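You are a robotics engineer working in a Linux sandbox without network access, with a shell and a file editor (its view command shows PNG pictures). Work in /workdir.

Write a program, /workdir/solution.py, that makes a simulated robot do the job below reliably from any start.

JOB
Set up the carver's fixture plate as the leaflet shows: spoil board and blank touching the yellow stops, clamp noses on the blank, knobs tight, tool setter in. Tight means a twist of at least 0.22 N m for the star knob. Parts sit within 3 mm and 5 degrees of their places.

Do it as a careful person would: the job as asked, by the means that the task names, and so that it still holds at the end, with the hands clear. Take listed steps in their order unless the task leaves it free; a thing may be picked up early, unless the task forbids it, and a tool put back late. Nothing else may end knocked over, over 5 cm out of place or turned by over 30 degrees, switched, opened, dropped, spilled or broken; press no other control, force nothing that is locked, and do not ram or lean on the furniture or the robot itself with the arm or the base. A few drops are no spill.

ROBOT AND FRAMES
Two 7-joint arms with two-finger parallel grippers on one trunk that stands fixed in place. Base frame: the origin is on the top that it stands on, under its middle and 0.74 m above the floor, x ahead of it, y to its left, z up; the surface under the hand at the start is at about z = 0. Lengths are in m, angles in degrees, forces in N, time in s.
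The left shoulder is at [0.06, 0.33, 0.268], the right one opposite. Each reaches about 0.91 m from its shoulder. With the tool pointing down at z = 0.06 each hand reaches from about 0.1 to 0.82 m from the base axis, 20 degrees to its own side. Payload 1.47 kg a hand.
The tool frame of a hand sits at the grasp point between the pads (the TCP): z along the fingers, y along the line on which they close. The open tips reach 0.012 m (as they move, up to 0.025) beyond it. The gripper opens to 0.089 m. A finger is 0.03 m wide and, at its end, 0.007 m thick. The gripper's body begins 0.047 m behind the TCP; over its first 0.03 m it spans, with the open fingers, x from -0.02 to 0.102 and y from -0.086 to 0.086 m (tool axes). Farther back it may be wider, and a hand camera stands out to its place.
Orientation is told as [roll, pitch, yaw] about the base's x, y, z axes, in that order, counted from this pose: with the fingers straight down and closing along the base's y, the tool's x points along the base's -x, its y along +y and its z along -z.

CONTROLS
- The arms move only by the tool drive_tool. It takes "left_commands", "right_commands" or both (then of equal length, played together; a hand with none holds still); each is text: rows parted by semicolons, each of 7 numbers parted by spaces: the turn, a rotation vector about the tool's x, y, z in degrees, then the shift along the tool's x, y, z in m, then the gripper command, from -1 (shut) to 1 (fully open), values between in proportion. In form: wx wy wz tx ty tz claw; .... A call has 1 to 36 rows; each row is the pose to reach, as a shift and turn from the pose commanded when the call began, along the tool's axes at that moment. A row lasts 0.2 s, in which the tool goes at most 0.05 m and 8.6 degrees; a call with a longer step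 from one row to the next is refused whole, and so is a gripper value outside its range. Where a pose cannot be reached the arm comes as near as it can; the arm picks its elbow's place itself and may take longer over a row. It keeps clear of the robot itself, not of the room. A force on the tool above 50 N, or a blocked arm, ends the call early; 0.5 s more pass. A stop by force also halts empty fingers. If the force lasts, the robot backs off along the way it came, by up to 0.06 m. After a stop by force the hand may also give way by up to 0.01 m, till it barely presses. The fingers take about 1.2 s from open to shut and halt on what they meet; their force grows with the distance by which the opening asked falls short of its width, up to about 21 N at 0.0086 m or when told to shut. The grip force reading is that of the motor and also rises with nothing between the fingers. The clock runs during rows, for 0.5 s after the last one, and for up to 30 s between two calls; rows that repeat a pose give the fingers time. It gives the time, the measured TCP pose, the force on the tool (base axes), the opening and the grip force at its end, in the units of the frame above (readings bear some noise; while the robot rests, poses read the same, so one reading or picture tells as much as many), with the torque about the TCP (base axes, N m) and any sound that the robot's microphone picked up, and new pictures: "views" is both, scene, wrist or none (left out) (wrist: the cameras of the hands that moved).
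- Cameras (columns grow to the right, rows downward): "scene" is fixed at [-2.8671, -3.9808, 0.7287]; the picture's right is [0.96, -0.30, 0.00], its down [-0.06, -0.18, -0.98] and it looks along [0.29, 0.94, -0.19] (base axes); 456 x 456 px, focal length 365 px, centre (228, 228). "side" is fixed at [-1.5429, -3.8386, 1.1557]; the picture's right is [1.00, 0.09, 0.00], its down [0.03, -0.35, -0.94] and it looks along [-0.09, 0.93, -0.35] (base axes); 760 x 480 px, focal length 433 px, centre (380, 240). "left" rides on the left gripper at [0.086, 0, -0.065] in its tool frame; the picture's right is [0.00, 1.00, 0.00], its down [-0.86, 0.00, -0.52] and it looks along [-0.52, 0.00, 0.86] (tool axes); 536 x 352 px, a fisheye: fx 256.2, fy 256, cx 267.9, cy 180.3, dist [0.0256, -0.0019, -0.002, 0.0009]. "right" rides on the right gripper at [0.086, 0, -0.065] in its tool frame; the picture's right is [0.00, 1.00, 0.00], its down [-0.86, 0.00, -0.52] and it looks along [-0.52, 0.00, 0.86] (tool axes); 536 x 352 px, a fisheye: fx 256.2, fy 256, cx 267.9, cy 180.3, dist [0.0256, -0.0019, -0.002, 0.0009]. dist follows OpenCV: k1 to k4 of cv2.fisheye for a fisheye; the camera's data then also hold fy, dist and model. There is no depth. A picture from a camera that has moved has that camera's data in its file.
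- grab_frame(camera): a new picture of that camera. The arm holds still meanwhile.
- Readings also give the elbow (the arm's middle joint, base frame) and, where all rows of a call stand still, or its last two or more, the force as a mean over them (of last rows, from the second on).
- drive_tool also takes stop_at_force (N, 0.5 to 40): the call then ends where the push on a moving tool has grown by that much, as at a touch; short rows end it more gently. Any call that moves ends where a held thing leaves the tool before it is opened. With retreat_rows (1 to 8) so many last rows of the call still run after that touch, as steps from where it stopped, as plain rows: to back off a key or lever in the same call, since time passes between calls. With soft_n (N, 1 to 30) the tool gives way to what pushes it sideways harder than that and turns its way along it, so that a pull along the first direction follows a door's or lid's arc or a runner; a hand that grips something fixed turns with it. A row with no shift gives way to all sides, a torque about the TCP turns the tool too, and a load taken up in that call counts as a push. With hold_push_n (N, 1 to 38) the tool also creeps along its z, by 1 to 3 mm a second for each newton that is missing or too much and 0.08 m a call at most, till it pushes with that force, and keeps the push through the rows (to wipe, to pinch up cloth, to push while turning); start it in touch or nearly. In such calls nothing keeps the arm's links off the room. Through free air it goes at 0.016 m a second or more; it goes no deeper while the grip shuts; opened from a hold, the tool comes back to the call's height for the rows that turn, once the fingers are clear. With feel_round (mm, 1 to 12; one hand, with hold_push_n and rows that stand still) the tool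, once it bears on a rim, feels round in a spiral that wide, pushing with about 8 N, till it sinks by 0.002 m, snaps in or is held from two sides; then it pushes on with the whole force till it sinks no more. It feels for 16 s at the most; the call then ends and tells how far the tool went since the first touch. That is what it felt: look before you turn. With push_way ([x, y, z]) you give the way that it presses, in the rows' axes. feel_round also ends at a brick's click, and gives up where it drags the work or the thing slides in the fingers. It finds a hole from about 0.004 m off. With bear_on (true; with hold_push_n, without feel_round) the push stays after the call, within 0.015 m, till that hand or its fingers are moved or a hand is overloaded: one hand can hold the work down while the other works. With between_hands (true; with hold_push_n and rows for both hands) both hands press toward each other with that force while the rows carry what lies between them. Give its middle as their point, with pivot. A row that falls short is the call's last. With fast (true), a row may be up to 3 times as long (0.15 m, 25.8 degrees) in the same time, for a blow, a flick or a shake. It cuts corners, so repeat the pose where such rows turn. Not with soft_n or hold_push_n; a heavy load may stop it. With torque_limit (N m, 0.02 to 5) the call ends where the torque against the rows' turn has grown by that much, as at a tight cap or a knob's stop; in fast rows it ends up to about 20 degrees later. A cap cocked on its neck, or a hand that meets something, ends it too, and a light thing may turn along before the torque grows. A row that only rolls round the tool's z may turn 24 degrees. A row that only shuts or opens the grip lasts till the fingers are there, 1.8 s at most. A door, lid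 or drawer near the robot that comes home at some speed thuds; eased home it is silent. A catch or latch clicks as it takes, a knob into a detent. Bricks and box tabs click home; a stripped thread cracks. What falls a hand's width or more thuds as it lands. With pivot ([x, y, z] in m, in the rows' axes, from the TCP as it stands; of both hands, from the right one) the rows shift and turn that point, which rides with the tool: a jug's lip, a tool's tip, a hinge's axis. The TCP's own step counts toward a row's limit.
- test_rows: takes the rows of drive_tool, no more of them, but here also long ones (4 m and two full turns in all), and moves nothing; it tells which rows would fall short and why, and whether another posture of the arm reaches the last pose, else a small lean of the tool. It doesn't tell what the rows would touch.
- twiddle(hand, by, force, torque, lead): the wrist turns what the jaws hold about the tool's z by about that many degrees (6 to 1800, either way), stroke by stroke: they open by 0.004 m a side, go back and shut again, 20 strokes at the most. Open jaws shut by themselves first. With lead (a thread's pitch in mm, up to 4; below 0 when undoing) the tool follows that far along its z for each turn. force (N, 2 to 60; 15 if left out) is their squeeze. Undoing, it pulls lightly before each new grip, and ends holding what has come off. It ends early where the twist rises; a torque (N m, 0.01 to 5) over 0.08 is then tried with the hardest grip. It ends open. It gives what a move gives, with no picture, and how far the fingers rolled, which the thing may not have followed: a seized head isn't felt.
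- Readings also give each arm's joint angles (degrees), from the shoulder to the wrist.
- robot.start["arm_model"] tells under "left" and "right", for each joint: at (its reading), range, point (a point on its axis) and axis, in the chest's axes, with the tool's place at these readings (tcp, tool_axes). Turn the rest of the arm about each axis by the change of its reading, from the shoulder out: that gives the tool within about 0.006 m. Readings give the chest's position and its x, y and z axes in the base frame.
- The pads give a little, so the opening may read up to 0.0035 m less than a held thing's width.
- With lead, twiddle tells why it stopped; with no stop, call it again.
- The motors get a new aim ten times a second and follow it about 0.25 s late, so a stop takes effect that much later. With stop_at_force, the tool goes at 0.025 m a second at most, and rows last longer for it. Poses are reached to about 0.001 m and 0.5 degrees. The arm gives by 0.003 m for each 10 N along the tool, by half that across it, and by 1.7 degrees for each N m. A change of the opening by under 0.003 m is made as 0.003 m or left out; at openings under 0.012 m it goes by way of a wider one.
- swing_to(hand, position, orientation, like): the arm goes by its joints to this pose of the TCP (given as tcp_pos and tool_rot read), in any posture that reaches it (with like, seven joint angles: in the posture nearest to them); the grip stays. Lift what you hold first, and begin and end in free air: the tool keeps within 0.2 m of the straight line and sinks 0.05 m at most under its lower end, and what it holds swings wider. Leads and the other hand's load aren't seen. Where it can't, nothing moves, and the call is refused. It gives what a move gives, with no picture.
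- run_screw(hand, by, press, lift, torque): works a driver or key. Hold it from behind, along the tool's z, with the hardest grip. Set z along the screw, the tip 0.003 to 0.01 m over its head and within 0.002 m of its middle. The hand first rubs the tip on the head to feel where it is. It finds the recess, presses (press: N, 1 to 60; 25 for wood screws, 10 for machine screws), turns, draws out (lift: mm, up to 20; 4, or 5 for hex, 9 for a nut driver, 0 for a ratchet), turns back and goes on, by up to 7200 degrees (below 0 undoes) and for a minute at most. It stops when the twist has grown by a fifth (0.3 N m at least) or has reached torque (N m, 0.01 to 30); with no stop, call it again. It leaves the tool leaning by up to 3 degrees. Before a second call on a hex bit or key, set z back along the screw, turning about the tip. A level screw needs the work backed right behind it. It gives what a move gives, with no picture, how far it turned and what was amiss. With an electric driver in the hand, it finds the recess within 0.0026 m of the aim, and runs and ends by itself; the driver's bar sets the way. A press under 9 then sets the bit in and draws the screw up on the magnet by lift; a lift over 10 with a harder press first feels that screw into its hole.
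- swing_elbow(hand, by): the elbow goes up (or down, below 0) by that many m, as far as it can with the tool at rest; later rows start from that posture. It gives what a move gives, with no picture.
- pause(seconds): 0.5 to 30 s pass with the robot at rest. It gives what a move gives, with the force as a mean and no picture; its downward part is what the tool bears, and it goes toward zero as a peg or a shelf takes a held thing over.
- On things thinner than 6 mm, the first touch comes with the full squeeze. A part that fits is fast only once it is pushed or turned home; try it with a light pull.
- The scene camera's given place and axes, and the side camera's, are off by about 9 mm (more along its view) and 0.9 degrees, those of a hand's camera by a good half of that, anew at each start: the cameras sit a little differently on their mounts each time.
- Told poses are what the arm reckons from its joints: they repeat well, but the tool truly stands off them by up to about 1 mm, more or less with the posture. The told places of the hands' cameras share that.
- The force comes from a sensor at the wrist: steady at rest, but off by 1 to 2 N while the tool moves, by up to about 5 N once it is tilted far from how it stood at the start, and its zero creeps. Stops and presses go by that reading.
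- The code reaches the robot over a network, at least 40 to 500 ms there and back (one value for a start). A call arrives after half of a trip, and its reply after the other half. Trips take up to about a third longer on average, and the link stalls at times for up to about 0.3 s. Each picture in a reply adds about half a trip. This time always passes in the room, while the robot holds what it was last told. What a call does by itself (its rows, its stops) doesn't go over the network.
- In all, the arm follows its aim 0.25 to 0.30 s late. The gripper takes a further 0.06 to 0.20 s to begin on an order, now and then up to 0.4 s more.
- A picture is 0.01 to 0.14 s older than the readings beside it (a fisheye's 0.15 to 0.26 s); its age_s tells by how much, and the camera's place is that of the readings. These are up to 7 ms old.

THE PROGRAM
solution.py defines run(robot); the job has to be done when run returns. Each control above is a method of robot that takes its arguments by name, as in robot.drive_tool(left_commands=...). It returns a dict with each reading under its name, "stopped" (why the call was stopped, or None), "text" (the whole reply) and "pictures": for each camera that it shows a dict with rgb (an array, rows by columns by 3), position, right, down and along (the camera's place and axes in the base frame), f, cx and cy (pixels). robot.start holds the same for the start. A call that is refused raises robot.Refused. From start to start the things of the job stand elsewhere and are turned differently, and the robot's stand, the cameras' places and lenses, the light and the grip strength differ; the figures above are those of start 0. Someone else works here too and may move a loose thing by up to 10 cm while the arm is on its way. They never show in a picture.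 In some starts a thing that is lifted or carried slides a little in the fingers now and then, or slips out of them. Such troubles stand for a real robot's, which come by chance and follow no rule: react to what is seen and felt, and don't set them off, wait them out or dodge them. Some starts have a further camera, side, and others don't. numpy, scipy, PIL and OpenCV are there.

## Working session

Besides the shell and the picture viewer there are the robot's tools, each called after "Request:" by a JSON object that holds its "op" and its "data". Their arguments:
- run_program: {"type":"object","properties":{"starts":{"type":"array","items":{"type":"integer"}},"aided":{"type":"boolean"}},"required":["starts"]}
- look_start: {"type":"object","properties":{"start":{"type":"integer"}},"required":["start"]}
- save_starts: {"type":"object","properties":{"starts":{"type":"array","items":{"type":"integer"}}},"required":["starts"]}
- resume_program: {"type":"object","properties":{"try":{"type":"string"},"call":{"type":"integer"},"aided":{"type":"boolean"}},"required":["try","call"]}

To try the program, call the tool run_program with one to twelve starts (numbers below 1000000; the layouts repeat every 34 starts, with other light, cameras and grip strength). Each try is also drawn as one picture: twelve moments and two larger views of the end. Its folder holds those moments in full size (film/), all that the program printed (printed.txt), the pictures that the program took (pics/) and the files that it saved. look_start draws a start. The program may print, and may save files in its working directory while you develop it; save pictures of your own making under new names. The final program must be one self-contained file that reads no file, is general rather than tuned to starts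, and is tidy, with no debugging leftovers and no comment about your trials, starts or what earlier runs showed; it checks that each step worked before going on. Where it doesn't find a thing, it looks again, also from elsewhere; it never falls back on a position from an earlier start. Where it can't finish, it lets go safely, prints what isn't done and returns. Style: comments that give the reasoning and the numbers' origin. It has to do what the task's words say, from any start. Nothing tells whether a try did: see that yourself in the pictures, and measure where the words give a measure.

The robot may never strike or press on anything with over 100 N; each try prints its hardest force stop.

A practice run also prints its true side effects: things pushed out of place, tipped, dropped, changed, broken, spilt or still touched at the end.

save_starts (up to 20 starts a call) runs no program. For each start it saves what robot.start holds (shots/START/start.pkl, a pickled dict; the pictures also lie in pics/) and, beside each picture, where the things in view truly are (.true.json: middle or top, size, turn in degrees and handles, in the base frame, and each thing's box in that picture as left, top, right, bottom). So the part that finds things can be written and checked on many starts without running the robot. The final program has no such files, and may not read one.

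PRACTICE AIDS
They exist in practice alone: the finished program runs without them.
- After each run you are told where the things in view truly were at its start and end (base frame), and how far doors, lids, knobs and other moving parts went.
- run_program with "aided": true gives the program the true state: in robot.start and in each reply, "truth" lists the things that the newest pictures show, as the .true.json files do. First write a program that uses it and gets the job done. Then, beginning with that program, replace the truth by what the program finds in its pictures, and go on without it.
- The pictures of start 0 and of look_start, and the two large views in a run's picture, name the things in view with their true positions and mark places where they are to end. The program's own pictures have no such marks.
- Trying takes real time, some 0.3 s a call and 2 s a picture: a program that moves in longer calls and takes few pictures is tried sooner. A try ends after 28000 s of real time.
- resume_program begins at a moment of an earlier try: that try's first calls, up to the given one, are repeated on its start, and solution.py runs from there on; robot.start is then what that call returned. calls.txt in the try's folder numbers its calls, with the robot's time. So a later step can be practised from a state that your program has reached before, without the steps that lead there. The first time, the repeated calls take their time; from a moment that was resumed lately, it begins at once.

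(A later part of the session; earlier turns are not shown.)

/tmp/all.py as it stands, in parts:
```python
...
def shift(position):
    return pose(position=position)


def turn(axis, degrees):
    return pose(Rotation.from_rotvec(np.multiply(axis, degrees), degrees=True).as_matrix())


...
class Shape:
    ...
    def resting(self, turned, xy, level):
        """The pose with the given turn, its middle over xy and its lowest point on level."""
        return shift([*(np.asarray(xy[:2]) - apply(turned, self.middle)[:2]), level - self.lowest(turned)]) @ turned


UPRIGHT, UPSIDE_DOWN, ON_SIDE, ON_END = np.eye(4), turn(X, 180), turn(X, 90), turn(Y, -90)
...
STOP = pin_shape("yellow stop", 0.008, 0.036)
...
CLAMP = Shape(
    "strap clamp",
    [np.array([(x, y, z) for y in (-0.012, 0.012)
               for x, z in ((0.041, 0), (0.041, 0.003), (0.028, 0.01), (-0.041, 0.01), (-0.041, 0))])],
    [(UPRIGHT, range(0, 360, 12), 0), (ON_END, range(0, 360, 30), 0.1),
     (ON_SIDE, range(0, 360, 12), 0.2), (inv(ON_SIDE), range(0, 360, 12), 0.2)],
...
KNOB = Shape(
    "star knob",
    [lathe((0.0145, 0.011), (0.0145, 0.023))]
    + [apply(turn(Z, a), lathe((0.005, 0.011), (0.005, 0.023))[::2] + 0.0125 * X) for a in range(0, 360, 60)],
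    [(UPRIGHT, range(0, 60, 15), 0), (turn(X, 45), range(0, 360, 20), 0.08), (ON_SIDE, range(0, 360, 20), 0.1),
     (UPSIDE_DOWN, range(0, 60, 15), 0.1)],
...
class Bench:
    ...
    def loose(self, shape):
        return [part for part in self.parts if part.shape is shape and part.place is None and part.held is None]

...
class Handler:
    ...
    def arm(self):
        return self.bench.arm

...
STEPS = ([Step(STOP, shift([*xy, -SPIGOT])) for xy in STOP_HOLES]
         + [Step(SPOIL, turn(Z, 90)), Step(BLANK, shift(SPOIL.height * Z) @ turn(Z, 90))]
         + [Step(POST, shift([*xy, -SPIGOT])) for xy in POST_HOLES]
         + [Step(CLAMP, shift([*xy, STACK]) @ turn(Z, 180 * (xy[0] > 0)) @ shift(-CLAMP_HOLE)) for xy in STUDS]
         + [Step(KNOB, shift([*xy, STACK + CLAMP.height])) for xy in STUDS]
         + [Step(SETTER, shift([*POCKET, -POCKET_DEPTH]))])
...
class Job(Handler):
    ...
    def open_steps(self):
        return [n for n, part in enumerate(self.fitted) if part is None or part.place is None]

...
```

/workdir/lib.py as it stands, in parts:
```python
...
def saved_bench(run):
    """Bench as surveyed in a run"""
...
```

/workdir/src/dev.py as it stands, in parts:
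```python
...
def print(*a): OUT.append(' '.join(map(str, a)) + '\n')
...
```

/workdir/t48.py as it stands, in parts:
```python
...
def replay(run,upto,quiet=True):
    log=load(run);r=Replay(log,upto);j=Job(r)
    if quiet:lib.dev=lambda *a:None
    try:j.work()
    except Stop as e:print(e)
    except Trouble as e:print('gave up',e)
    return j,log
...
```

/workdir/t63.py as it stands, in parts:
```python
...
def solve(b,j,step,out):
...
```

```bash
cd /workdir && cat lib.py; cat t48.py; cat t62.py; grep -v "check" runs/026_start1/dev.txt | cut -c1-230 | sed -n '/TEST DROP red/,$p' | head -60; grep -v "check" runs/026_start33/dev.txt | cut -c1-230 | sed -n '/TEST DROP star/,$p' | head -30
```

```text
import glob,pickle,time,sys
exec(compile('\n'.join(open(f).read() for f in sorted(glob.glob('/workdir/src/[a-z]_*.py'))),'/tmp/all.py','exec'))
open('/tmp/all.py','w').write('\n'.join(open(f).read() for f in sorted(glob.glob('/workdir/src/[a-z]_*.py'))))
np.set_printoptions(precision=4,suppress=True,linewidth=170)
def load(run):
    log=pickle.load(open(glob.glob(f'/workdir/runs/{run}/log.pkl')[0],'rb'))
    for _,_,r in log:
        if isinstance(r,dict):
            for p in r['pictures'].values(): p['rgb']=cv2.imdecode(np.frombuffer(p['rgb'],np.uint8),1)
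    return log
class Fake:
    """kinematic stand-in: moves as told, no pictures"""
    class Refused(Exception):pass
    def __init__(s,start): s.start=start
NAMES={'yellow stop':STOP,'red heel post':POST,'blue strap clamp':CLAMP,'spoil board':SPOIL,'thick carving blank':BLANK,'green tool setter':SETTER,'star knob':KNOB,'drilled post block':BLOCK}
def bench_of(log):
    """Bench calibrated from a log's first pictures; returns it and the index after calibration"""
    b=Bench(Fake(log[0][2]));b.overviews=[a.view() for a in b.arms];b.plate=find_plate(b.overviews)
    pics=[(i,next(iter(r['pictures']))) for i,(n,kw,r) in enumerate(log) if i and isinstance(r,dict) and r['pictures']]
    while b.plate is None:
        b.overviews.append(view_at(b,log,pics.pop(0)[0]));b.plate=find_plate(b.overviews[-1:])
    b.measure_room();b.rms=[]
    for k in range(2):
        vs=[view_at(b,log,pics.pop(0)[0]) for _ in range(4)];a=b.arm
        a.mount,a.plate,e=calibrate(vs,b.plate);b.set_plate(a.plate);b.rms.append(e)
        for v in b.overviews+vs:
            if v.side==a.side:v.set_mount(a.mount)
        b.overviews+=vs
    b.measure_room()
    return b,[i for i,_ in pics]
def view_at(b,log,i):
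    r=log[i][2];a=[a for a in b.arms if a.side in r['pictures']][0]
    for x in b.arms:x.read(r)
    b.arm=a;a.picture=a.view
    if a.plate is not None:b.set_plate(a.plate)
    return b.look()
def truth_of(log,upto=None):
    T={}
    for _,_,r in log[:upto]:
        if isinstance(r,dict):
            for t in r.get('truth',[]):T[t['name'],tuple(t['centre'])]=t
    return list(T.values())
def draw(v,parts,sc=2,dim=True):
    im=v.rgb[...,::-1].copy()
    if dim: im[~v.clear]=im[~v.clear]//2
    im=cv2.resize(im,None,fx=sc,fy=sc,interpolation=cv2.INTER_CUBIC)
    for p in parts:
        _,uv,_=v.outline(p.shape,p.T)
        for u in uv[::2]:cv2.circle(im,tuple(np.round((u+.5)*sc-.5).astype(int)),0,(255,0,255),-1)
    return np.ascontiguousarray(im[::-1,::-1])
def sheet(path,ims,cols):
    h=max(i.shape[0] for i in ims);w=max(i.shape[1] for i in ims)
    ims=[np.pad(i,((0,h-i.shape[0]),(0,w-i.shape[1]),(0,0))) for i in ims]
    while len(ims)%cols: ims.append(ims[0]*0)
    cv2.imwrite(path,np.vstack([np.hstack(ims[i:i+cols]) for i in range(0,len(ims),cols)]))
def compare(p,T):
    c=[t for t in T if NAMES.get(t['name']) is p.shape]
    if not c:return f'{p.shape.name:14s} {p.middle} no truth'
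    t=min(c,key=lambda t:norm(p.middle-t['centre']))
    per={CLAMP:360,KNOB:60,SPOIL:180,BLANK:180,BLOCK:180}.get(p.shape)
    dy=((np.degrees(np.arctan2(p.T[1,0],p.T[0,0]))-t['yaw']-90*(p.shape is CLAMP)+per/2)%per-per/2) if per else 0
    return f"{p.shape.name:14s} {p.middle[:2].round(3)} err {np.round((p.middle-t['centre'])*1000,1)} dyaw {dy:.1f} lean {p.lean:.0f}/{t['tilt']} misfit {p.misfit:.2f} range {p.range:.2f} n{len(p.views)}"
def crop(v,shape,T,size=300,label='',mask=False):
    c=v.project(apply(T,shape.middle));r=max(np.abs(v.project(apply(T,shape.corners))-c).max()*1.25,14);sc=size/2/r
    M=np.array([[-sc,0,size/2+sc*c[0]],[0,-sc,size/2+sc*c[1]]])
    src=v.rgb[...,::-1] if not mask else cv2.cvtColor((v.mask(shape)*255).astype(np.uint8),cv2.COLOR_GRAY2BGR)
    im=cv2.warpAffine(np.ascontiguousarray(src),M,(size,size),flags=cv2.INTER_CUBIC)
    if not mask: im=np.clip(im*(200/max(np.percentile(im,90),60)),0,255).astype(np.uint8)
    _,uv,n=v.outline(shape,T)
    if len(uv):
        o,f=v.edges(shape,uv,n,3)
        for u in uv:cv2.circle(im,tuple(np.round(M@[*u,1]).astype(int)),1,(255,0,255),-1)
        for u in (uv+n*o[:,None])[f]:cv2.circle(im,tuple(np.round(M@[*u,1]).astype(int)),1,(0,255,0),-1)
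    cv2.putText(im,label,(2,12),0,.42,(0,0,0),3);cv2.putText(im,label,(2,12),0,.42,(255,255,255),1)
    return im
def dev(*a):print(*a)
def true_bench(s):
    import cam
    d=cam.start(s);b=Bench(Fake(d));T=cam.truth(s)
    b.overviews=[a.view() for a in b.arms];b.plate=find_plate(b.overviews)
    if b.plate is None:b.plate=shift([.3326,{9:.098,19:.1}[s],.018])
    b.plate=shift([.3326 if b.plate[0,3]>.31 else .28,round(b.plate[1,3]*20)/20,.018])
    b.measure_room();b.room.left=b.plate[1,3]+.6
    for t in T:
        if t['name']=='leaflet':b.room.leaflet=shift([*t['centre'][:2],0])@turn(Z,t['yaw']+90)@shift([-.0965,0,0])
    if not any(t['name']=='drilled post block' for t in T):T.append(dict(name='drilled post block',centre=[b.plate[0,3]+.12,b.plate[1,3]+.273,.01],yaw=90,tilt=0))
    for t in T:
        sh=NAMES.get(t['name'])
        if sh is None:continue
        p=Part.__new__(Part);p.shape=sh;p.held=p.place=None;p.misfit=0;p.views=[];p.handled=False
        p.T=sh.resting(turn(Z,t['yaw']+90*(sh is CLAMP))@turn(Y,t['tilt']),t['centre'],0);b.parts.append(p)
    for a in b.arms:a.q=REST
    return b
def saved_bench(run):
    """Bench as surveyed in a run"""
    log=pickle.load(open(f'/workdir/runs/{run}/log.pkl','rb'));st=log[0][2]
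    for p in st['pictures'].values(): p['rgb']=cv2.imdecode(np.frombuffer(p['rgb'],np.uint8),1)
    d=pickle.load(open(f'/workdir/runs/{run}/bench.pkl','rb'));b=Bench(Fake(st));b.plate=d['plate'];vars(b.room).update(d['room'])
    for nm,T,m in d['parts']:
        p=Part.__new__(Part);p.shape=[s for s in SHAPES if s.name==nm][0];p.held=p.place=None;p.misfit=m;p.views=[];p.handled=False;p.T=T;b.parts.append(p)
    for a in b.arms:a.q=REST
    return b
def TRUE(p):return ''
# replay a run's calls through the present program: python3 t48.py run upto ; stops at first divergence or at call upto
from lib import *
import lib
class Stop(Exception):pass
class Replay:
    class Refused(Exception):pass
    def __init__(s,log,upto):s.log=log;s.i=0;s.start=log[0][2];s.upto=upto
    def __getattr__(s,name):
        def f(**kw):
            s.i+=1
            if s.i>=min(s.upto,len(s.log)):raise Stop(f'end at {s.i}')
            n,k,r=s.log[s.i]
            if n!=name or set(k)!=set(kw):raise Stop(f'diverged at {s.i}: {name} {list(kw)} vs {n} {list(k)}')
            if isinstance(r,str):raise s.Refused(r)
            return r
        return f
def replay(run,upto,quiet=True):
    log=load(run);r=Replay(log,upto);j=Job(r)
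    if quiet:lib.dev=lambda *a:None
    try:j.work()
    except Stop as e:print(e)
    except Trouble as e:print('gave up',e)
    return j,log
if __name__=='__main__':
    j,log=replay(sys.argv[1],int(sys.argv[2]))
    b=j.bench
    for p in b.parts:print(p.shape.name,p.middle,round(p.lean),'yaw %.0f'%np.degrees(np.arctan2(p.T[1,0],p.T[0,0])),round(p.misfit,2),'fitted'*(p.place is not None))
    for a in b.arms:print(np.degrees(a.tried).round(),[np.degrees(q).round() for q in a.shunned])
# last close picture of each named part that is tilted: python3 t62.py name run...
from lib import *
ims=[]
for run in sys.argv[2:]:
    log=load(run);got=[]
    for i,(n,kw,r) in enumerate(log):
        if isinstance(r,dict) and r['pictures']:
            p=next(iter(r['pictures'].values()))
            for t in r.get('truth',[]):
                if sys.argv[1] in t['name'] and t.get('tilt',0)>10 and t['centre'][2]<.05 and norm(np.subtract(t['centre'],p['position']))<.26:
                    got.append((i,t,p,next(iter(r['pictures']))))
    seen={}
    for i,t,p,s in got: seen.setdefault((tuple(np.round(t['centre'],2)),round(t['tilt']/10)),[]).append((i,t,p,s))
    for k,L in seen.items():
        print(run,[x[0] for x in L][:6],L[0][1])
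        for i,t,p,s in L[:2]:
            v=View(p,s,pose(np.c_[p['right'],p['down'],p['along']],p['position']),np.eye(4),(0,0))
            c=v.project(np.array(t['centre']));sc=2.2
            im=cv2.warpAffine(np.ascontiguousarray(p['rgb'][...,::-1]),np.array([[-sc,0,100+sc*c[0]],[0,-sc,100+sc*c[1]]]),(200,200),flags=cv2.INTER_CUBIC)
            cv2.putText(im,f"{run[9:]}:{i} t{t['tilt']}",(2,14),0,.5,(0,0,255),1);ims.append(im)
sheet('v/p.png',ims,7)
TEST DROP red heel post
red heel post: test drop.
[379] grip red heel post left tilt 30 open 0.0216 at [0.081 0.175 0.021] fit [ 0.323  0.088 -0.039] 0.0454 0.84680593 0.83435637 q [68, -15, 0, 166, 12, 57, 11]
[381]    picked TRUE err [ -0.2  -0.1 -14.7] lean 0/0
[383] in hand [0.001 0.113 0.284] 0.94 0.0429 0.0367 
[383] plate [-0.096 -0.085  0.07 ]
[386] insert [0. 0. 0.] [-0.127  0.112  0.075] [-1.1 -0.7  0.3]
[399] grip red heel post left tilt 0 open 0.0221 at [0.472 0.003 0.021] fit [0.65  0.151 0.057] 0.1768 0.8304348 0.9199187 q [43, 26, -5, 115, 4, 40, 78]
[401]    picked TRUE err [  0.3  -0.6 -15.4] lean 1/0
[403] in hand [-0.35  0.1   1.16] 0.6736 0.0281 0.0146 
[403] plate [ 0.184  0.171 -0.069]
[406] insert [0. 0. 0.] [0.073 0.051 0.454] [-0.7 -0.2  0.1]
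red heel post: no hand can get at it.
[414] drag [0.516 0.256 0.011] [ 0.023 -0.019  0.   ]
red heel post: it had to be dragged into the open.
[428] drag [0.514 0.244 0.011] [ 0.023 -0.02   0.   ]
red heel post: it had to be dragged into the open.
[452] grip red heel post left tilt 0 open 0.0407 at [0.526 0.231 0.011] fit [-0.691  0.338  0.075] 0.1574 0.8707272 0.93242514 q [-32, 29, 44, 125, -33, 38, -138]
[454]    picked TRUE err [  0.8   0.2 -16.1] lean 90/90
[456] in hand [-0.051  0.01  -0.164] 2.97 0.1006 0.096 
[459] lay by -0.1175 [0.526 0.23  0.011]
[471] grip red heel post left tilt 30 open 0.0216 at [0.559 0.436 0.011] fit [-0.031  0.153 -0.056] 0.1427 0.85679317 0.73718065 q [-32, 21, 17, 132, 67, 16, 69]
[473]    picked TRUE err [  0.7   0.3 -13.9] lean 90/90
[477] in hand [-0.048  0.1    0.553] 0.5342 0.0105 0.0111 
[480] lay by -0.4855 [0.56  0.436 0.011]
[494] grip red heel post left tilt 0 open 0.0216 at [0.5   0.459 0.021] fit [-0.164 -0.063  0.058] 0.066 0.8087596 0.91537184 q [-11, 16, -5, 131, 2, 33, 93]
[496]    picked TRUE err [  0.1   0.6 -15.6] lean 0/0
[498] in hand [-0.56  0.18  0.9 ] 0.588 0.031 0.0221 
[498] plate [-0.3    0.368  0.058]
[501] insert [0. 0. 0.] [ 0.097  0.05  -0.184] [-1.4  0.1  0.2]
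[516] grip strap clamp right tilt 30 open 0.0239 at [ 0.131 -0.034  0.005] fit [0.293 0.221 0.006] 0.0286 0.90538216 0.8570879 q [67, 17, 8, 131, 1, 62, 5]
[516]    way up 0.0286 0.1877 [-0.  0.  1.] TRUE err [-0.4 -0.1  0.2] lean 0/0
[518]    picked TRUE err [ -0.3   0.  -14.8] lean 0/0
TEST DROP strap clamp
strap clamp: test drop.
[532] grip strap clamp right tilt 0 open 0.0239 at [ 0.346 -0.371  0.005] fit [0.046 0.336 0.02 ] 0.0589 0.9267934 0.9306849 q [-14, -7, 9, 165, 2, 22, 108]
[532]    way up 0.0589 0.2073 [-0. -0.  1.] TRUE err [0.  0.3 0.2] lean 0/0
[534]    picked TRUE err [ -0.2   0.4 -13.7] lean 0/0
[536] in hand [-0.442  0.145  0.627] -0.5633 0.0634 0.0537 
[536] plate [ 0.178  0.261 -0.064]
[539] insert [0. 0. 0.] [0.18 0.26 0.9 ] [-0.2 -0.4  0.3]
[551] grip strap clamp right tilt 0 open 0.0239 at [ 0.448 -0.236  0.005] fit [0.99 0.11 0.01] 0.0504 0.901132 0.9418782 q [6, 11, 8, 142, -4, 27, -40]
[551]    way up 0.0504 0.3101 [ 0. -0.  1.] TRUE err [-0.3 -1.3  0.1] lean 0/0
[553]    picked TRUE err [ -0.2  -1.  -15.1] lean 1/0
[555] !!! heard thud
TEST DROP strap clamp
strap clamp: test drop.
[567] grip strap clamp right tilt 0 open 0.0239 at [ 0.439 -0.236  0.005] fit [2.69 0.13 0.08] 0.2761 0.90215725 0.9452078 q [37, 10, -21, 144, 9, 26, -49]
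[567]    way up 0.2761 -0.228 [0. 0. 1.] TRUE err [-1.6 -2.3  0.1] lean 0/180
strap clamp: it lies the other way up.
[579] grip strap clamp right tilt 30 open 0.0239 at [ 0.441 -0.233  0.005] fit [-0.28  -0.029  0.058] 0.132 0.8586207 0.5233153 q [-86, -48, 94, 154, 103, 65, 54]
[579]    way up 0.132 0.1108 [ 0. -0. -1.] TRUE err [ 0.5 -0.2  0.1] lean 180/180
[581]    picked TRUE err [  0.4   0.2 -14.7] lean 180/180
[582] REFUSED swing_to it found no way there; nothing moved
[587] in hand [-1.22 -0.06  1.64] -0.4372 0.0504 0.0551 
[590] lay by 0.2964 [ 0.44  -0.233  0.005]
[622] grip strap clamp left tilt 30 open 0.0239 at [0.139 0.138 0.041] fit [-0.137  0.458  0.011] 0.0296 0.89021635 0.92907655 q [152, -60, -58, 175, -71, 89, -28]
[622]    way up 0.0296 -0.0065 [ 1. -0. -0.] TRUE err [0.2 1.  0.1] lean 90/90
[624]    picked TRUE err [  0.2  -0.3 -14.9] lean 90/90
[626] REFUSED swing_to it found no way there; nothing moved
TEST DROP star knob
star knob: test drop.
[541] grip star knob right tilt 0 open 0.0319 at [ 0.282 -0.103  0.012] fit [ 0.94 -0.06  0.04] 0.1849 0.869648 0.8582853 q [47, -4, -1, 160, 0, 23, -101]
[543]    picked TRUE err [ -0.2   0.5 -14.4] lean 0/0
[545] in hand [-0.018  0.072  0.463] -0.97 0.1177 0.1096 
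[545] plate [ 0.01  0.74 -0.09]
[548] knob on stud [-0.02 -0.05  7.28] [ 0.3 -0.2  1. ]
[549] twiddle [0.18 0.15 4.28] 900.0 None [72, 24, -21, 111, 11, 48, 106]
[550] twiddle [-0.32  0.35  2.38] 1800.0 None [71, 24, -19, 110, 10, 48, 107]
[551] twiddle [-0.02  0.45  2.08] 2011.0 the twist at the wrist rose to the torque asked for [71, 24, -20, 110, 10, 48, 116]
[566] grip star knob left tilt 0 open 0.0319 at [ 0.2   -0.269  0.012] fit [0.92 0.18 0.04] 0.1673 0.8633495 0.7314287 q [70, 42, 9, 90, -8, 48, 86]
[568]    picked TRUE err [  0.9  -0.6 -13.7] lean 0/0
[570] !!! heard thud
TEST DROP star knob
star knob: test drop.
star knob: no hand can get at it.
star knob: no hand can get at it.
star knob: no hand can get at it.
star knob: no hand can get at it.
star knob: no hand can get at it.
star knob: no hand can get at it.
star knob: no hand can get at it.
star knob: no hand can get at it.
star knob: no hand can get at it.
star knob: no hand can get at it.
star knob: it is no longer where it was.
star knob: no hand can get at it.
star knob: no hand can get at it.
Giving up: the star knob could not be put in its place.
Not done: star knob, star knob, tool setter.
```

```bash
cd /workdir && export OMP_NUM_THREADS=1 && cat > t64.py <<'EOF'
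# replay a run up to a call and pickle the bench state: python3 t64.py run upto name
from t48 import *
j,log=replay(sys.argv[1],int(sys.argv[2]))
b=j.bench
st=dict(plate=b.plate,room=vars(b.room),parts=[(p.shape.name,p.T,p.place,p.misfit,p is j.part,p.certain) for p in b.parts],q=[a.q for a in b.arms],arm=b.arm.side,shun=[a.shunned for a in b.arms],run=sys.argv[1],n=j.open_steps()[0])
pickle.dump(st,open(f'cases/{sys.argv[3]}.pkl','wb'))
for p in b.parts:
    if p.place is None:print(p.shape.name,p.middle,round(p.lean),'yaw %.0f'%np.degrees(np.arctan2(p.T[1,0],p.T[0,0])),round(p.misfit,2),p.certain,'*'*(p is j.part))
EOF
(timeout 550 python3 t64.py 026_start33 585 k33 > a1.txt 2>&1; timeout 300 python3 t64.py 026_start3 137 s3 >> a1.txt 2>&1) & timeout 550 python3 t64.py 026_start1 660 c1 > a2.txt 2>&1; wait; cat a1.txt a2.txt; tail -32 runs/026_start1/dev.txt | head -14 | cut -c1-200
```

```text
diverged at 42: swing_to ['hand', 'position', 'orientation', 'like'] vs drive_tool ['left_commands', 'views']
yellow stop [0.5354 0.3644 0.008 ] 90 yaw -19 0.11 False 
yellow stop [0.5634 0.4202 0.0181] 0 yaw 42 0.4 True *
post block [0.4573 0.3824 0.0102] 0 yaw 87 0.2 True 
blank [0.3485 0.3972 0.0092] 0 yaw 88 0.17 False 
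spoil board [0.2044 0.4028 0.0052] 0 yaw 170 0.2 False 
star knob [0.4865 0.1663 0.0115] 0 yaw 12 0.19 False 
red heel post [0.3649 0.5173 0.0205] 0 yaw -0 0.16 False 
red heel post [0.321  0.5358 0.0205] 0 yaw -15 0.21 False 
red heel post [0.2599 0.3058 0.0205] 0 yaw -6 0.02 False 
strap clamp [0.1591 0.1569 0.005 ] 0 yaw -106 0.23 False 
strap clamp [ 0.168  -0.0233  0.005 ] 0 yaw -143 0.14 False 
strap clamp [ 0.2    -0.1249  0.005 ] 0 yaw 88 0.15 False 
star knob [ 0.2824 -0.1031  0.0115] 0 yaw 26 0.07 False 
tool setter [ 0.3558 -0.135   0.0155] 0 yaw 1 0.17 False 
yellow stop [0.4977 0.2474 0.018 ] 0 yaw -3 0.13 False 
star knob [ 0.2015 -0.2689  0.0115] 0 yaw 4 0.13 False 
diverged at 41: swing_to ['hand', 'position', 'orientation', 'like'] vs drive_tool ['left_commands', 'views']
yellow stop [0.4106 0.4705 0.018 ] 0 yaw 104 0.14 True *
red heel post [0.2569 0.3552 0.0205] 0 yaw 11 0.14 True 
red heel post [0.5221 0.3978 0.0205] 0 yaw 3 0.04 True 
red heel post [0.5133 0.1275 0.0205] 0 yaw 9 0.03 False 
post block [0.4524 0.2758 0.0106] 0 yaw 90 0.13 False 
blank [0.3409 0.3132 0.0093] 0 yaw 90 0.25 False 
spoil board [0.2574 0.2568 0.0053] 0 yaw 91 0.31 False 
yellow stop [0.2005 0.2401 0.018 ] 0 yaw -6 0.21 False 
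yellow stop [0.0698 0.1748 0.018 ] 0 yaw 2 0.03 False 
strap clamp [ 0.0475 -0.1429  0.005 ] 0 yaw 16 0.33 False 
strap clamp [ 0.372  -0.2659  0.0051] 0 yaw -152 0.13 True 
star knob [ 0.2243 -0.2509  0.0115] 0 yaw 25 0.03 False 
tool setter [ 0.2906 -0.2268  0.0155] 0 yaw 5 0.2 True 
strap clamp [ 0.4694 -0.3913  0.005 ] 0 yaw -114 0.04 False 
star knob [ 0.3339 -0.3916  0.0115] 0 yaw -3 0.12 True 
star knob [ 0.4521 -0.2594  0.0115] 0 yaw 28 0.02 False 
diverged at 67: swing_to ['hand', 'position', 'orientation', 'like'] vs drive_tool ['right_commands', 'views']
yellow stop [0.1983 0.2337 0.008 ] 90 yaw 162 0.46 False 
red heel post [0.5218 0.2891 0.0205] 0 yaw 4 0.06 True 
post block [0.4542 0.2739 0.0107] 0 yaw 90 0.16 True 
blank [0.3567 0.2718 0.0102] 1 yaw 88 0.29 True 
spoil board [0.2708 0.2745 0.0062] 1 yaw 90 0.15 True 
yellow stop [0.4558 0.1586 0.0181] 0 yaw 86 0.22 True *
red heel post [0.0813 0.1744 0.0205] 0 yaw 9 0.02 False 
strap clamp [ 0.1295 -0.0343  0.005 ] 0 yaw 71 0.17 False 
star knob [ 0.3592 -0.2495  0.0115] 0 yaw -27 0.13 True 
red heel post [0.4712 0.0037 0.0205] 0 yaw 1 0.05 True 
star knob [ 0.473  -0.0792  0.0115] 0 yaw 4 0.24 False 
strap clamp [ 0.3471 -0.3705  0.0051] 0 yaw 64 0.03 True 
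strap clamp [ 0.4462 -0.2346  0.005 ] 0 yaw -121 0.1 False 
tool setter [ 0.5179 -0.4284  0.0155] 0 yaw -3 0.19 False 
star knob [ 0.1621 -0.2946  0.0115] 0 yaw 38 0.07 False 
strap clamp: swing_to was refused: it found no way there; nothing moved.
[629] in hand [-0.507  0.298  0.425] -0.2162 0.0092 0.0039 
[632] lay by -2.48 [0.139 0.138 0.041]
[645] grip strap clamp left tilt 15 open 0.0239 at [ 0.14  -0.143  0.005] fit [0.022 0.027 0.013] 0.0149 0.8725575 0.9355268 q [75, 28, -1, 112, 14, 51, 35]
[645]    way up 0.0149 0.2086 [-0.  0.  1.] TRUE err [ 0.1 -1.1  0.1] lean 0/0
[647]    picked TRUE err [  0.4  -0.7 -15.8] lean 0/0
[649] in hand [-0.157 -0.066  0.042] 0.4887 0.0755 0.0635 
[649] plate [0.266 0.109 0.009]
[652] insert [0. 0. 0.] [0.32  0.113 0.306] [-2.6 -0.7  0.5]
[656]    check yellow stop misfit 0.01 off 0.4 turned 0.0
[656]    check yellow stop misfit 0.20 off 1.2 turned 0.0
[656]    check yellow stop misfit 0.04 off 1.0 turned 0.0
[656]    check blank misfit 0.16 off 1.2 turned 0.3
[656]    check red heel post misfit 0.18 off 0.2 turned 0.0
```

```bash
cd /workdir && python3 t62.py knob 026_start5 026_start6 026_start33 026_start4 | cut -c1-200 | head -40
```

```text
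026_start5 [568, 611, 613, 619, 623, 626] {'name': 'star knob', 'centre': [0.116, 0.075, 0.016], 'size': [0.035, 0.032, 0.023], 'yaw': 61.0, 'tilt': 90, 'foot_top_z': [-0.007, 0.039]}
026_start5 [607] {'name': 'star knob', 'centre': [0.007, -0.26, 0.017], 'size': [0.035, 0.032, 0.023], 'yaw': -148.0, 'tilt': 84, 'foot_top_z': [-0.004, 0.039]}
026_start5 [634, 638, 641, 643, 650] {'name': 'star knob', 'centre': [0.115, 0.074, 0.016], 'size': [0.035, 0.032, 0.023], 'yaw': 60.0, 'tilt': 90, 'foot_top_z': [-0.007, 0.039]}
026_start5 [662, 665, 668, 671, 676, 785] {'name': 'star knob', 'centre': [0.318, -0.143, 0.016], 'size': [0.035, 0.032, 0.023], 'yaw': 119.0, 'tilt': 90, 'foot_top_z': [-0.007, 0.039]}
026_start5 [687, 691, 697] {'name': 'star knob', 'centre': [0.26, -0.142, 0.012], 'size': [0.035, 0.032, 0.023], 'yaw': -89.0, 'tilt': 180, 'foot_top_z': [0.0, 0.023]}
026_start5 [708, 712, 714, 721] {'name': 'star knob', 'centre': [0.339, -0.142, 0.017], 'size': [0.035, 0.032, 0.023], 'yaw': 60.0, 'tilt': 90, 'foot_top_z': [-0.005, 0.04]}
026_start5 [732, 735, 738, 742, 746, 751] {'name': 'star knob', 'centre': [0.152, -0.138, 0.012], 'size': [0.035, 0.032, 0.023], 'yaw': -133.0, 'tilt': 180, 'foot_top_z': [0.0, 0.023]}
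026_start5 [751, 804] {'name': 'star knob', 'centre': [0.004, -0.262, 0.016], 'size': [0.035, 0.032, 0.023], 'yaw': -147.0, 'tilt': 90, 'foot_top_z': [0.0, 0.032]}
026_start5 [762, 767, 773] {'name': 'star knob', 'centre': [0.199, -0.121, 0.017], 'size': [0.035, 0.032, 0.023], 'yaw': 30.0, 'tilt': 90, 'foot_top_z': [-0.005, 0.04]}
026_start5 [815, 819, 821, 828] {'name': 'star knob', 'centre': [0.501, -0.157, 0.012], 'size': [0.035, 0.032, 0.023], 'yaw': 89.0, 'tilt': 180, 'foot_top_z': [0.0, 0.023]}
026_start5 [839, 844, 847, 849, 854, 860] {'name': 'star knob', 'centre': [0.26, -0.082, 0.017], 'size': [0.035, 0.032, 0.023], 'yaw': 30.0, 'tilt': 90, 'foot_top_z': [-0.005, 0.04]}
026_start5 [871, 875, 877, 884] {'name': 'star knob', 'centre': [0.519, -0.159, 0.012], 'size': [0.035, 0.032, 0.023], 'yaw': 90.0, 'tilt': 180, 'foot_top_z': [0.0, 0.023]}
026_start6 [532, 541, 561, 567, 571, 574] {'name': 'star knob', 'centre': [0.28, 0.009, 0.014], 'size': [0.035, 0.032, 0.023], 'yaw': -12.0, 'tilt': 52, 'foot_top_z': [-0.006, 0.034]}
026_start6 [558, 561, 567, 571, 574, 582] {'name': 'star knob', 'centre': [0.164, -0.265, 0.016], 'size': [0.035, 0.032, 0.023], 'yaw': -9.0, 'tilt': 90, 'foot_top_z': [0.0, 0.032]}
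026_start6 [698] {'name': 'star knob', 'centre': [0.321, -0.063, 0.012], 'size': [0.035, 0.032, 0.023], 'yaw': 31.0, 'tilt': 180, 'foot_top_z': [0.0, 0.023]}
026_start6 [709, 715, 718, 721, 727] {'name': 'star knob', 'centre': [0.26, -0.062, 0.017], 'size': [0.035, 0.032, 0.023], 'yaw': -59.0, 'tilt': 90, 'foot_top_z': [0.0, 0.035]}
026_start33 [554, 637, 639, 641, 643, 645] {'name': 'star knob', 'centre': [0.47, -0.012, 0.012], 'size': [0.035, 0.032, 0.023], 'yaw': -32.0, 'tilt': 180, 'foot_top_z': [0.0, 0.023]}
026_start33 [574, 578, 580, 582, 584, 586] {'name': 'star knob', 'centre': [0.137, -0.309, 0.012], 'size': [0.035, 0.032, 0.023], 'yaw': 180.0, 'tilt': 180, 'foot_top_z': [0.0, 0.023]}
026_start4 [500, 515, 527, 533, 549, 571] {'name': 'star knob', 'centre': [0.18, -0.042, 0.014], 'size': [0.035, 0.032, 0.023], 'yaw': 124.0, 'tilt': 51, 'foot_top_z': [-0.011, 0.039]}
```

View /workdir/v/p.png

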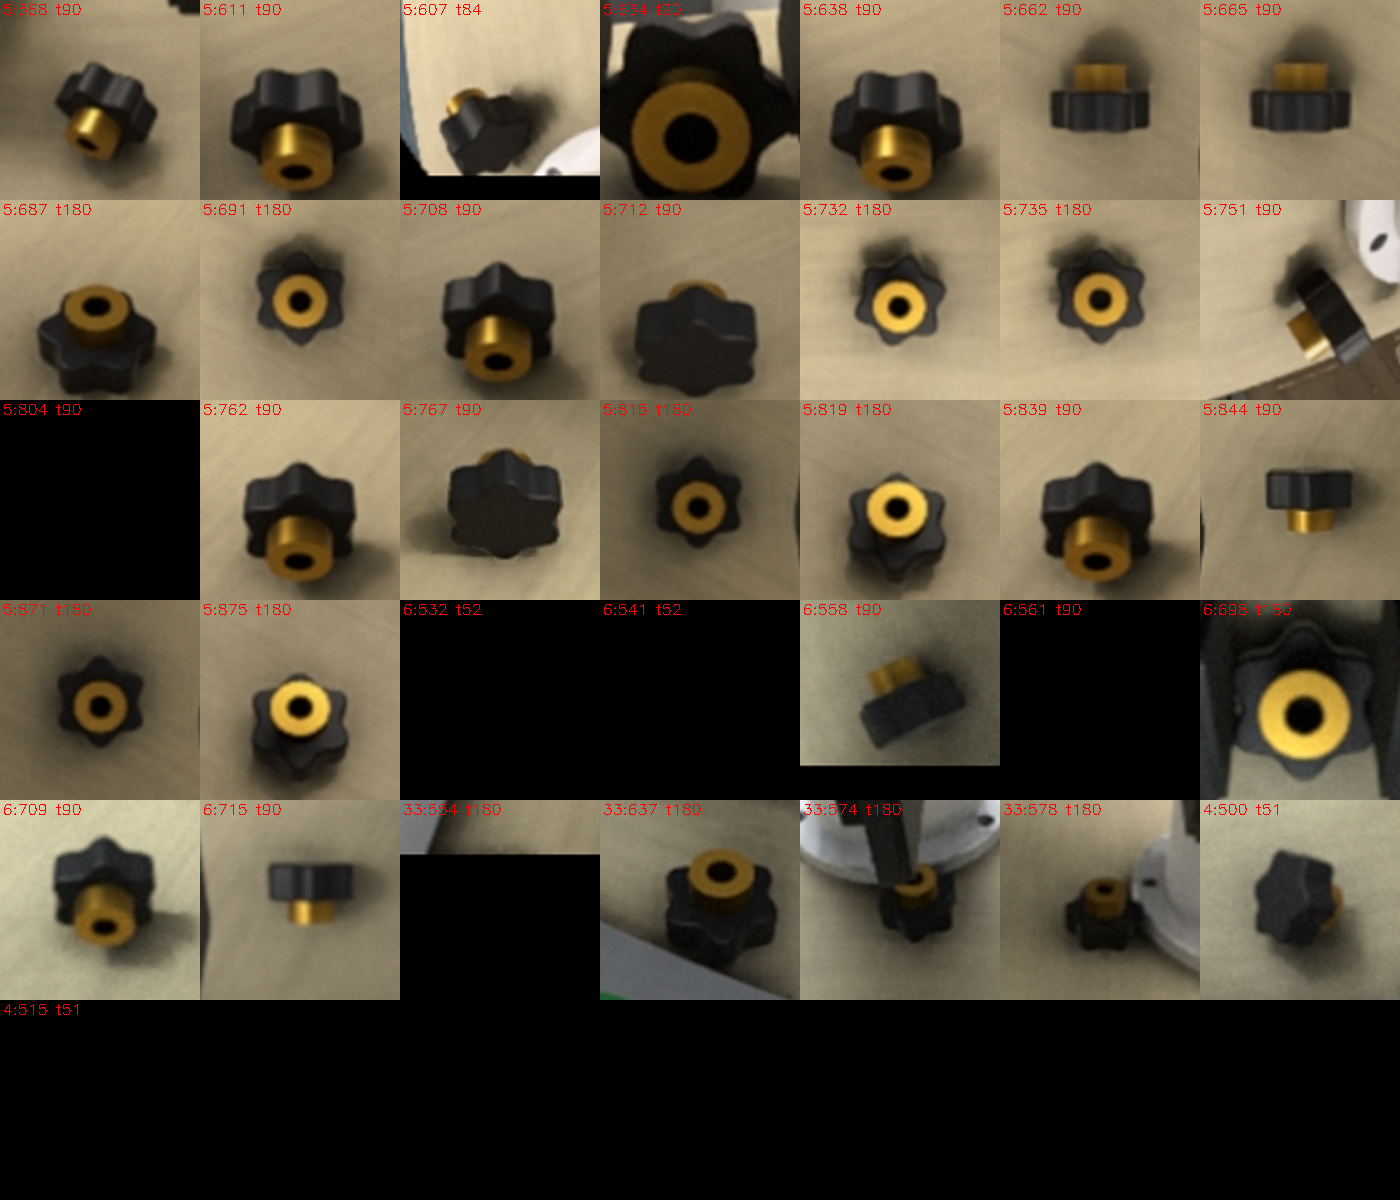

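```bash
cd /workdir && export OMP_NUM_THREADS=1 && cat > t65.py <<'EOF'
# planner on the dropped poses met in drop tests
from t63 import *
def case(run,shape,k,poses):
    b=saved_bench(run);j=Job.__new__(Job);j.bench=b;j.part=None;b.inspect=lambda p:None;j.drag=lambda p,w,m:setattr(p,'T',shift(m)@p.T)
    n=[i for i,st in enumerate(STEPS) if st.shape is shape][k]
    for sh,place in STEPS[:n]:
        p=b.loose(sh)[0];p.place=place;p.T=b.plate@place
    for p,(turned,xy) in zip(b.loose(shape),poses):p.T=shape.resting(turned,xy,0);j.part=p
    return b,j,STEPS[n]
CASES={'s3':('026_start3',STOP,2,[(turn(Z,30)@ON_END,(0.52,0.48))]),
 's3b':('026_start3',STOP,2,[(turn(Z,210)@ON_END,(0.52,0.48))]),
 's3c':('026_start3',STOP,2,[(turn(Z,120)@ON_END,(0.52,0.48))]),
 's3d':('026_start3',STOP,2,[(turn(Z,300)@ON_END,(0.52,0.48))]),
 'c1':('026_start1',CLAMP,2,[(turn(Z,78)@UPSIDE_DOWN,(0.118,-0.003))]),
 'k33a':('026_start33',KNOB,2,[(UPSIDE_DOWN,(0.137,-0.309))]),
 'k33b':('026_start33',KNOB,2,[(turn(Z,-32)@UPSIDE_DOWN,(0.47,-0.012))]),
 'k1':('025_start1',KNOB,2,[(ON_SIDE,(0.15,-0.294))]),
 'k5':('026_start5',KNOB,2,[(turn(Z,-147)@ON_SIDE,(0.004,-0.262))]),
 's4':('025_start4',STOP,2,[(turn(Z,0)@ON_END,(0.522,-0.01))]),
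}
if __name__=='__main__':
  for name in sys.argv[1:] or CASES:
    b,j,step=case(*CASES[name]);out=[];t0=time.time()
    ok=solve(b,j,step,out)
    print('ok ' if ok else 'BAD',name,' '.join(out),f'{time.time()-t0:.0f}s',flush=True)
EOF
timeout 550 python3 t65.py s3 s3b s3c s3d > a1.txt 2>&1 & timeout 550 python3 t65.py c1 k33a k33b k1 k5 s4 > a2.txt 2>&1; wait; cat a1.txt a2.txt
```

```text
ok  s3 stoL> stoL30> stoL 4s
ok  s3b stoL> stoL30> stoL 3s
ok  s3c stoL30> stoL 1s
ok  s3d stoL> stoL> stoL30> stoL 6s
BAD c1 !![ 0.118 -0.003  0.005]l180 19s
BAD k33a !![ 0.137 -0.309  0.012]l180 12s
ok  k33b knoL30>f9 knoR30>f8 knoR 4s
BAD k1 !![ 0.15  -0.294  0.016]l90 6s
ok  k5 knoR60>(2.5)f5 knoR 3s
ok  s4 stoL30>(2.1) stoL 2s
```

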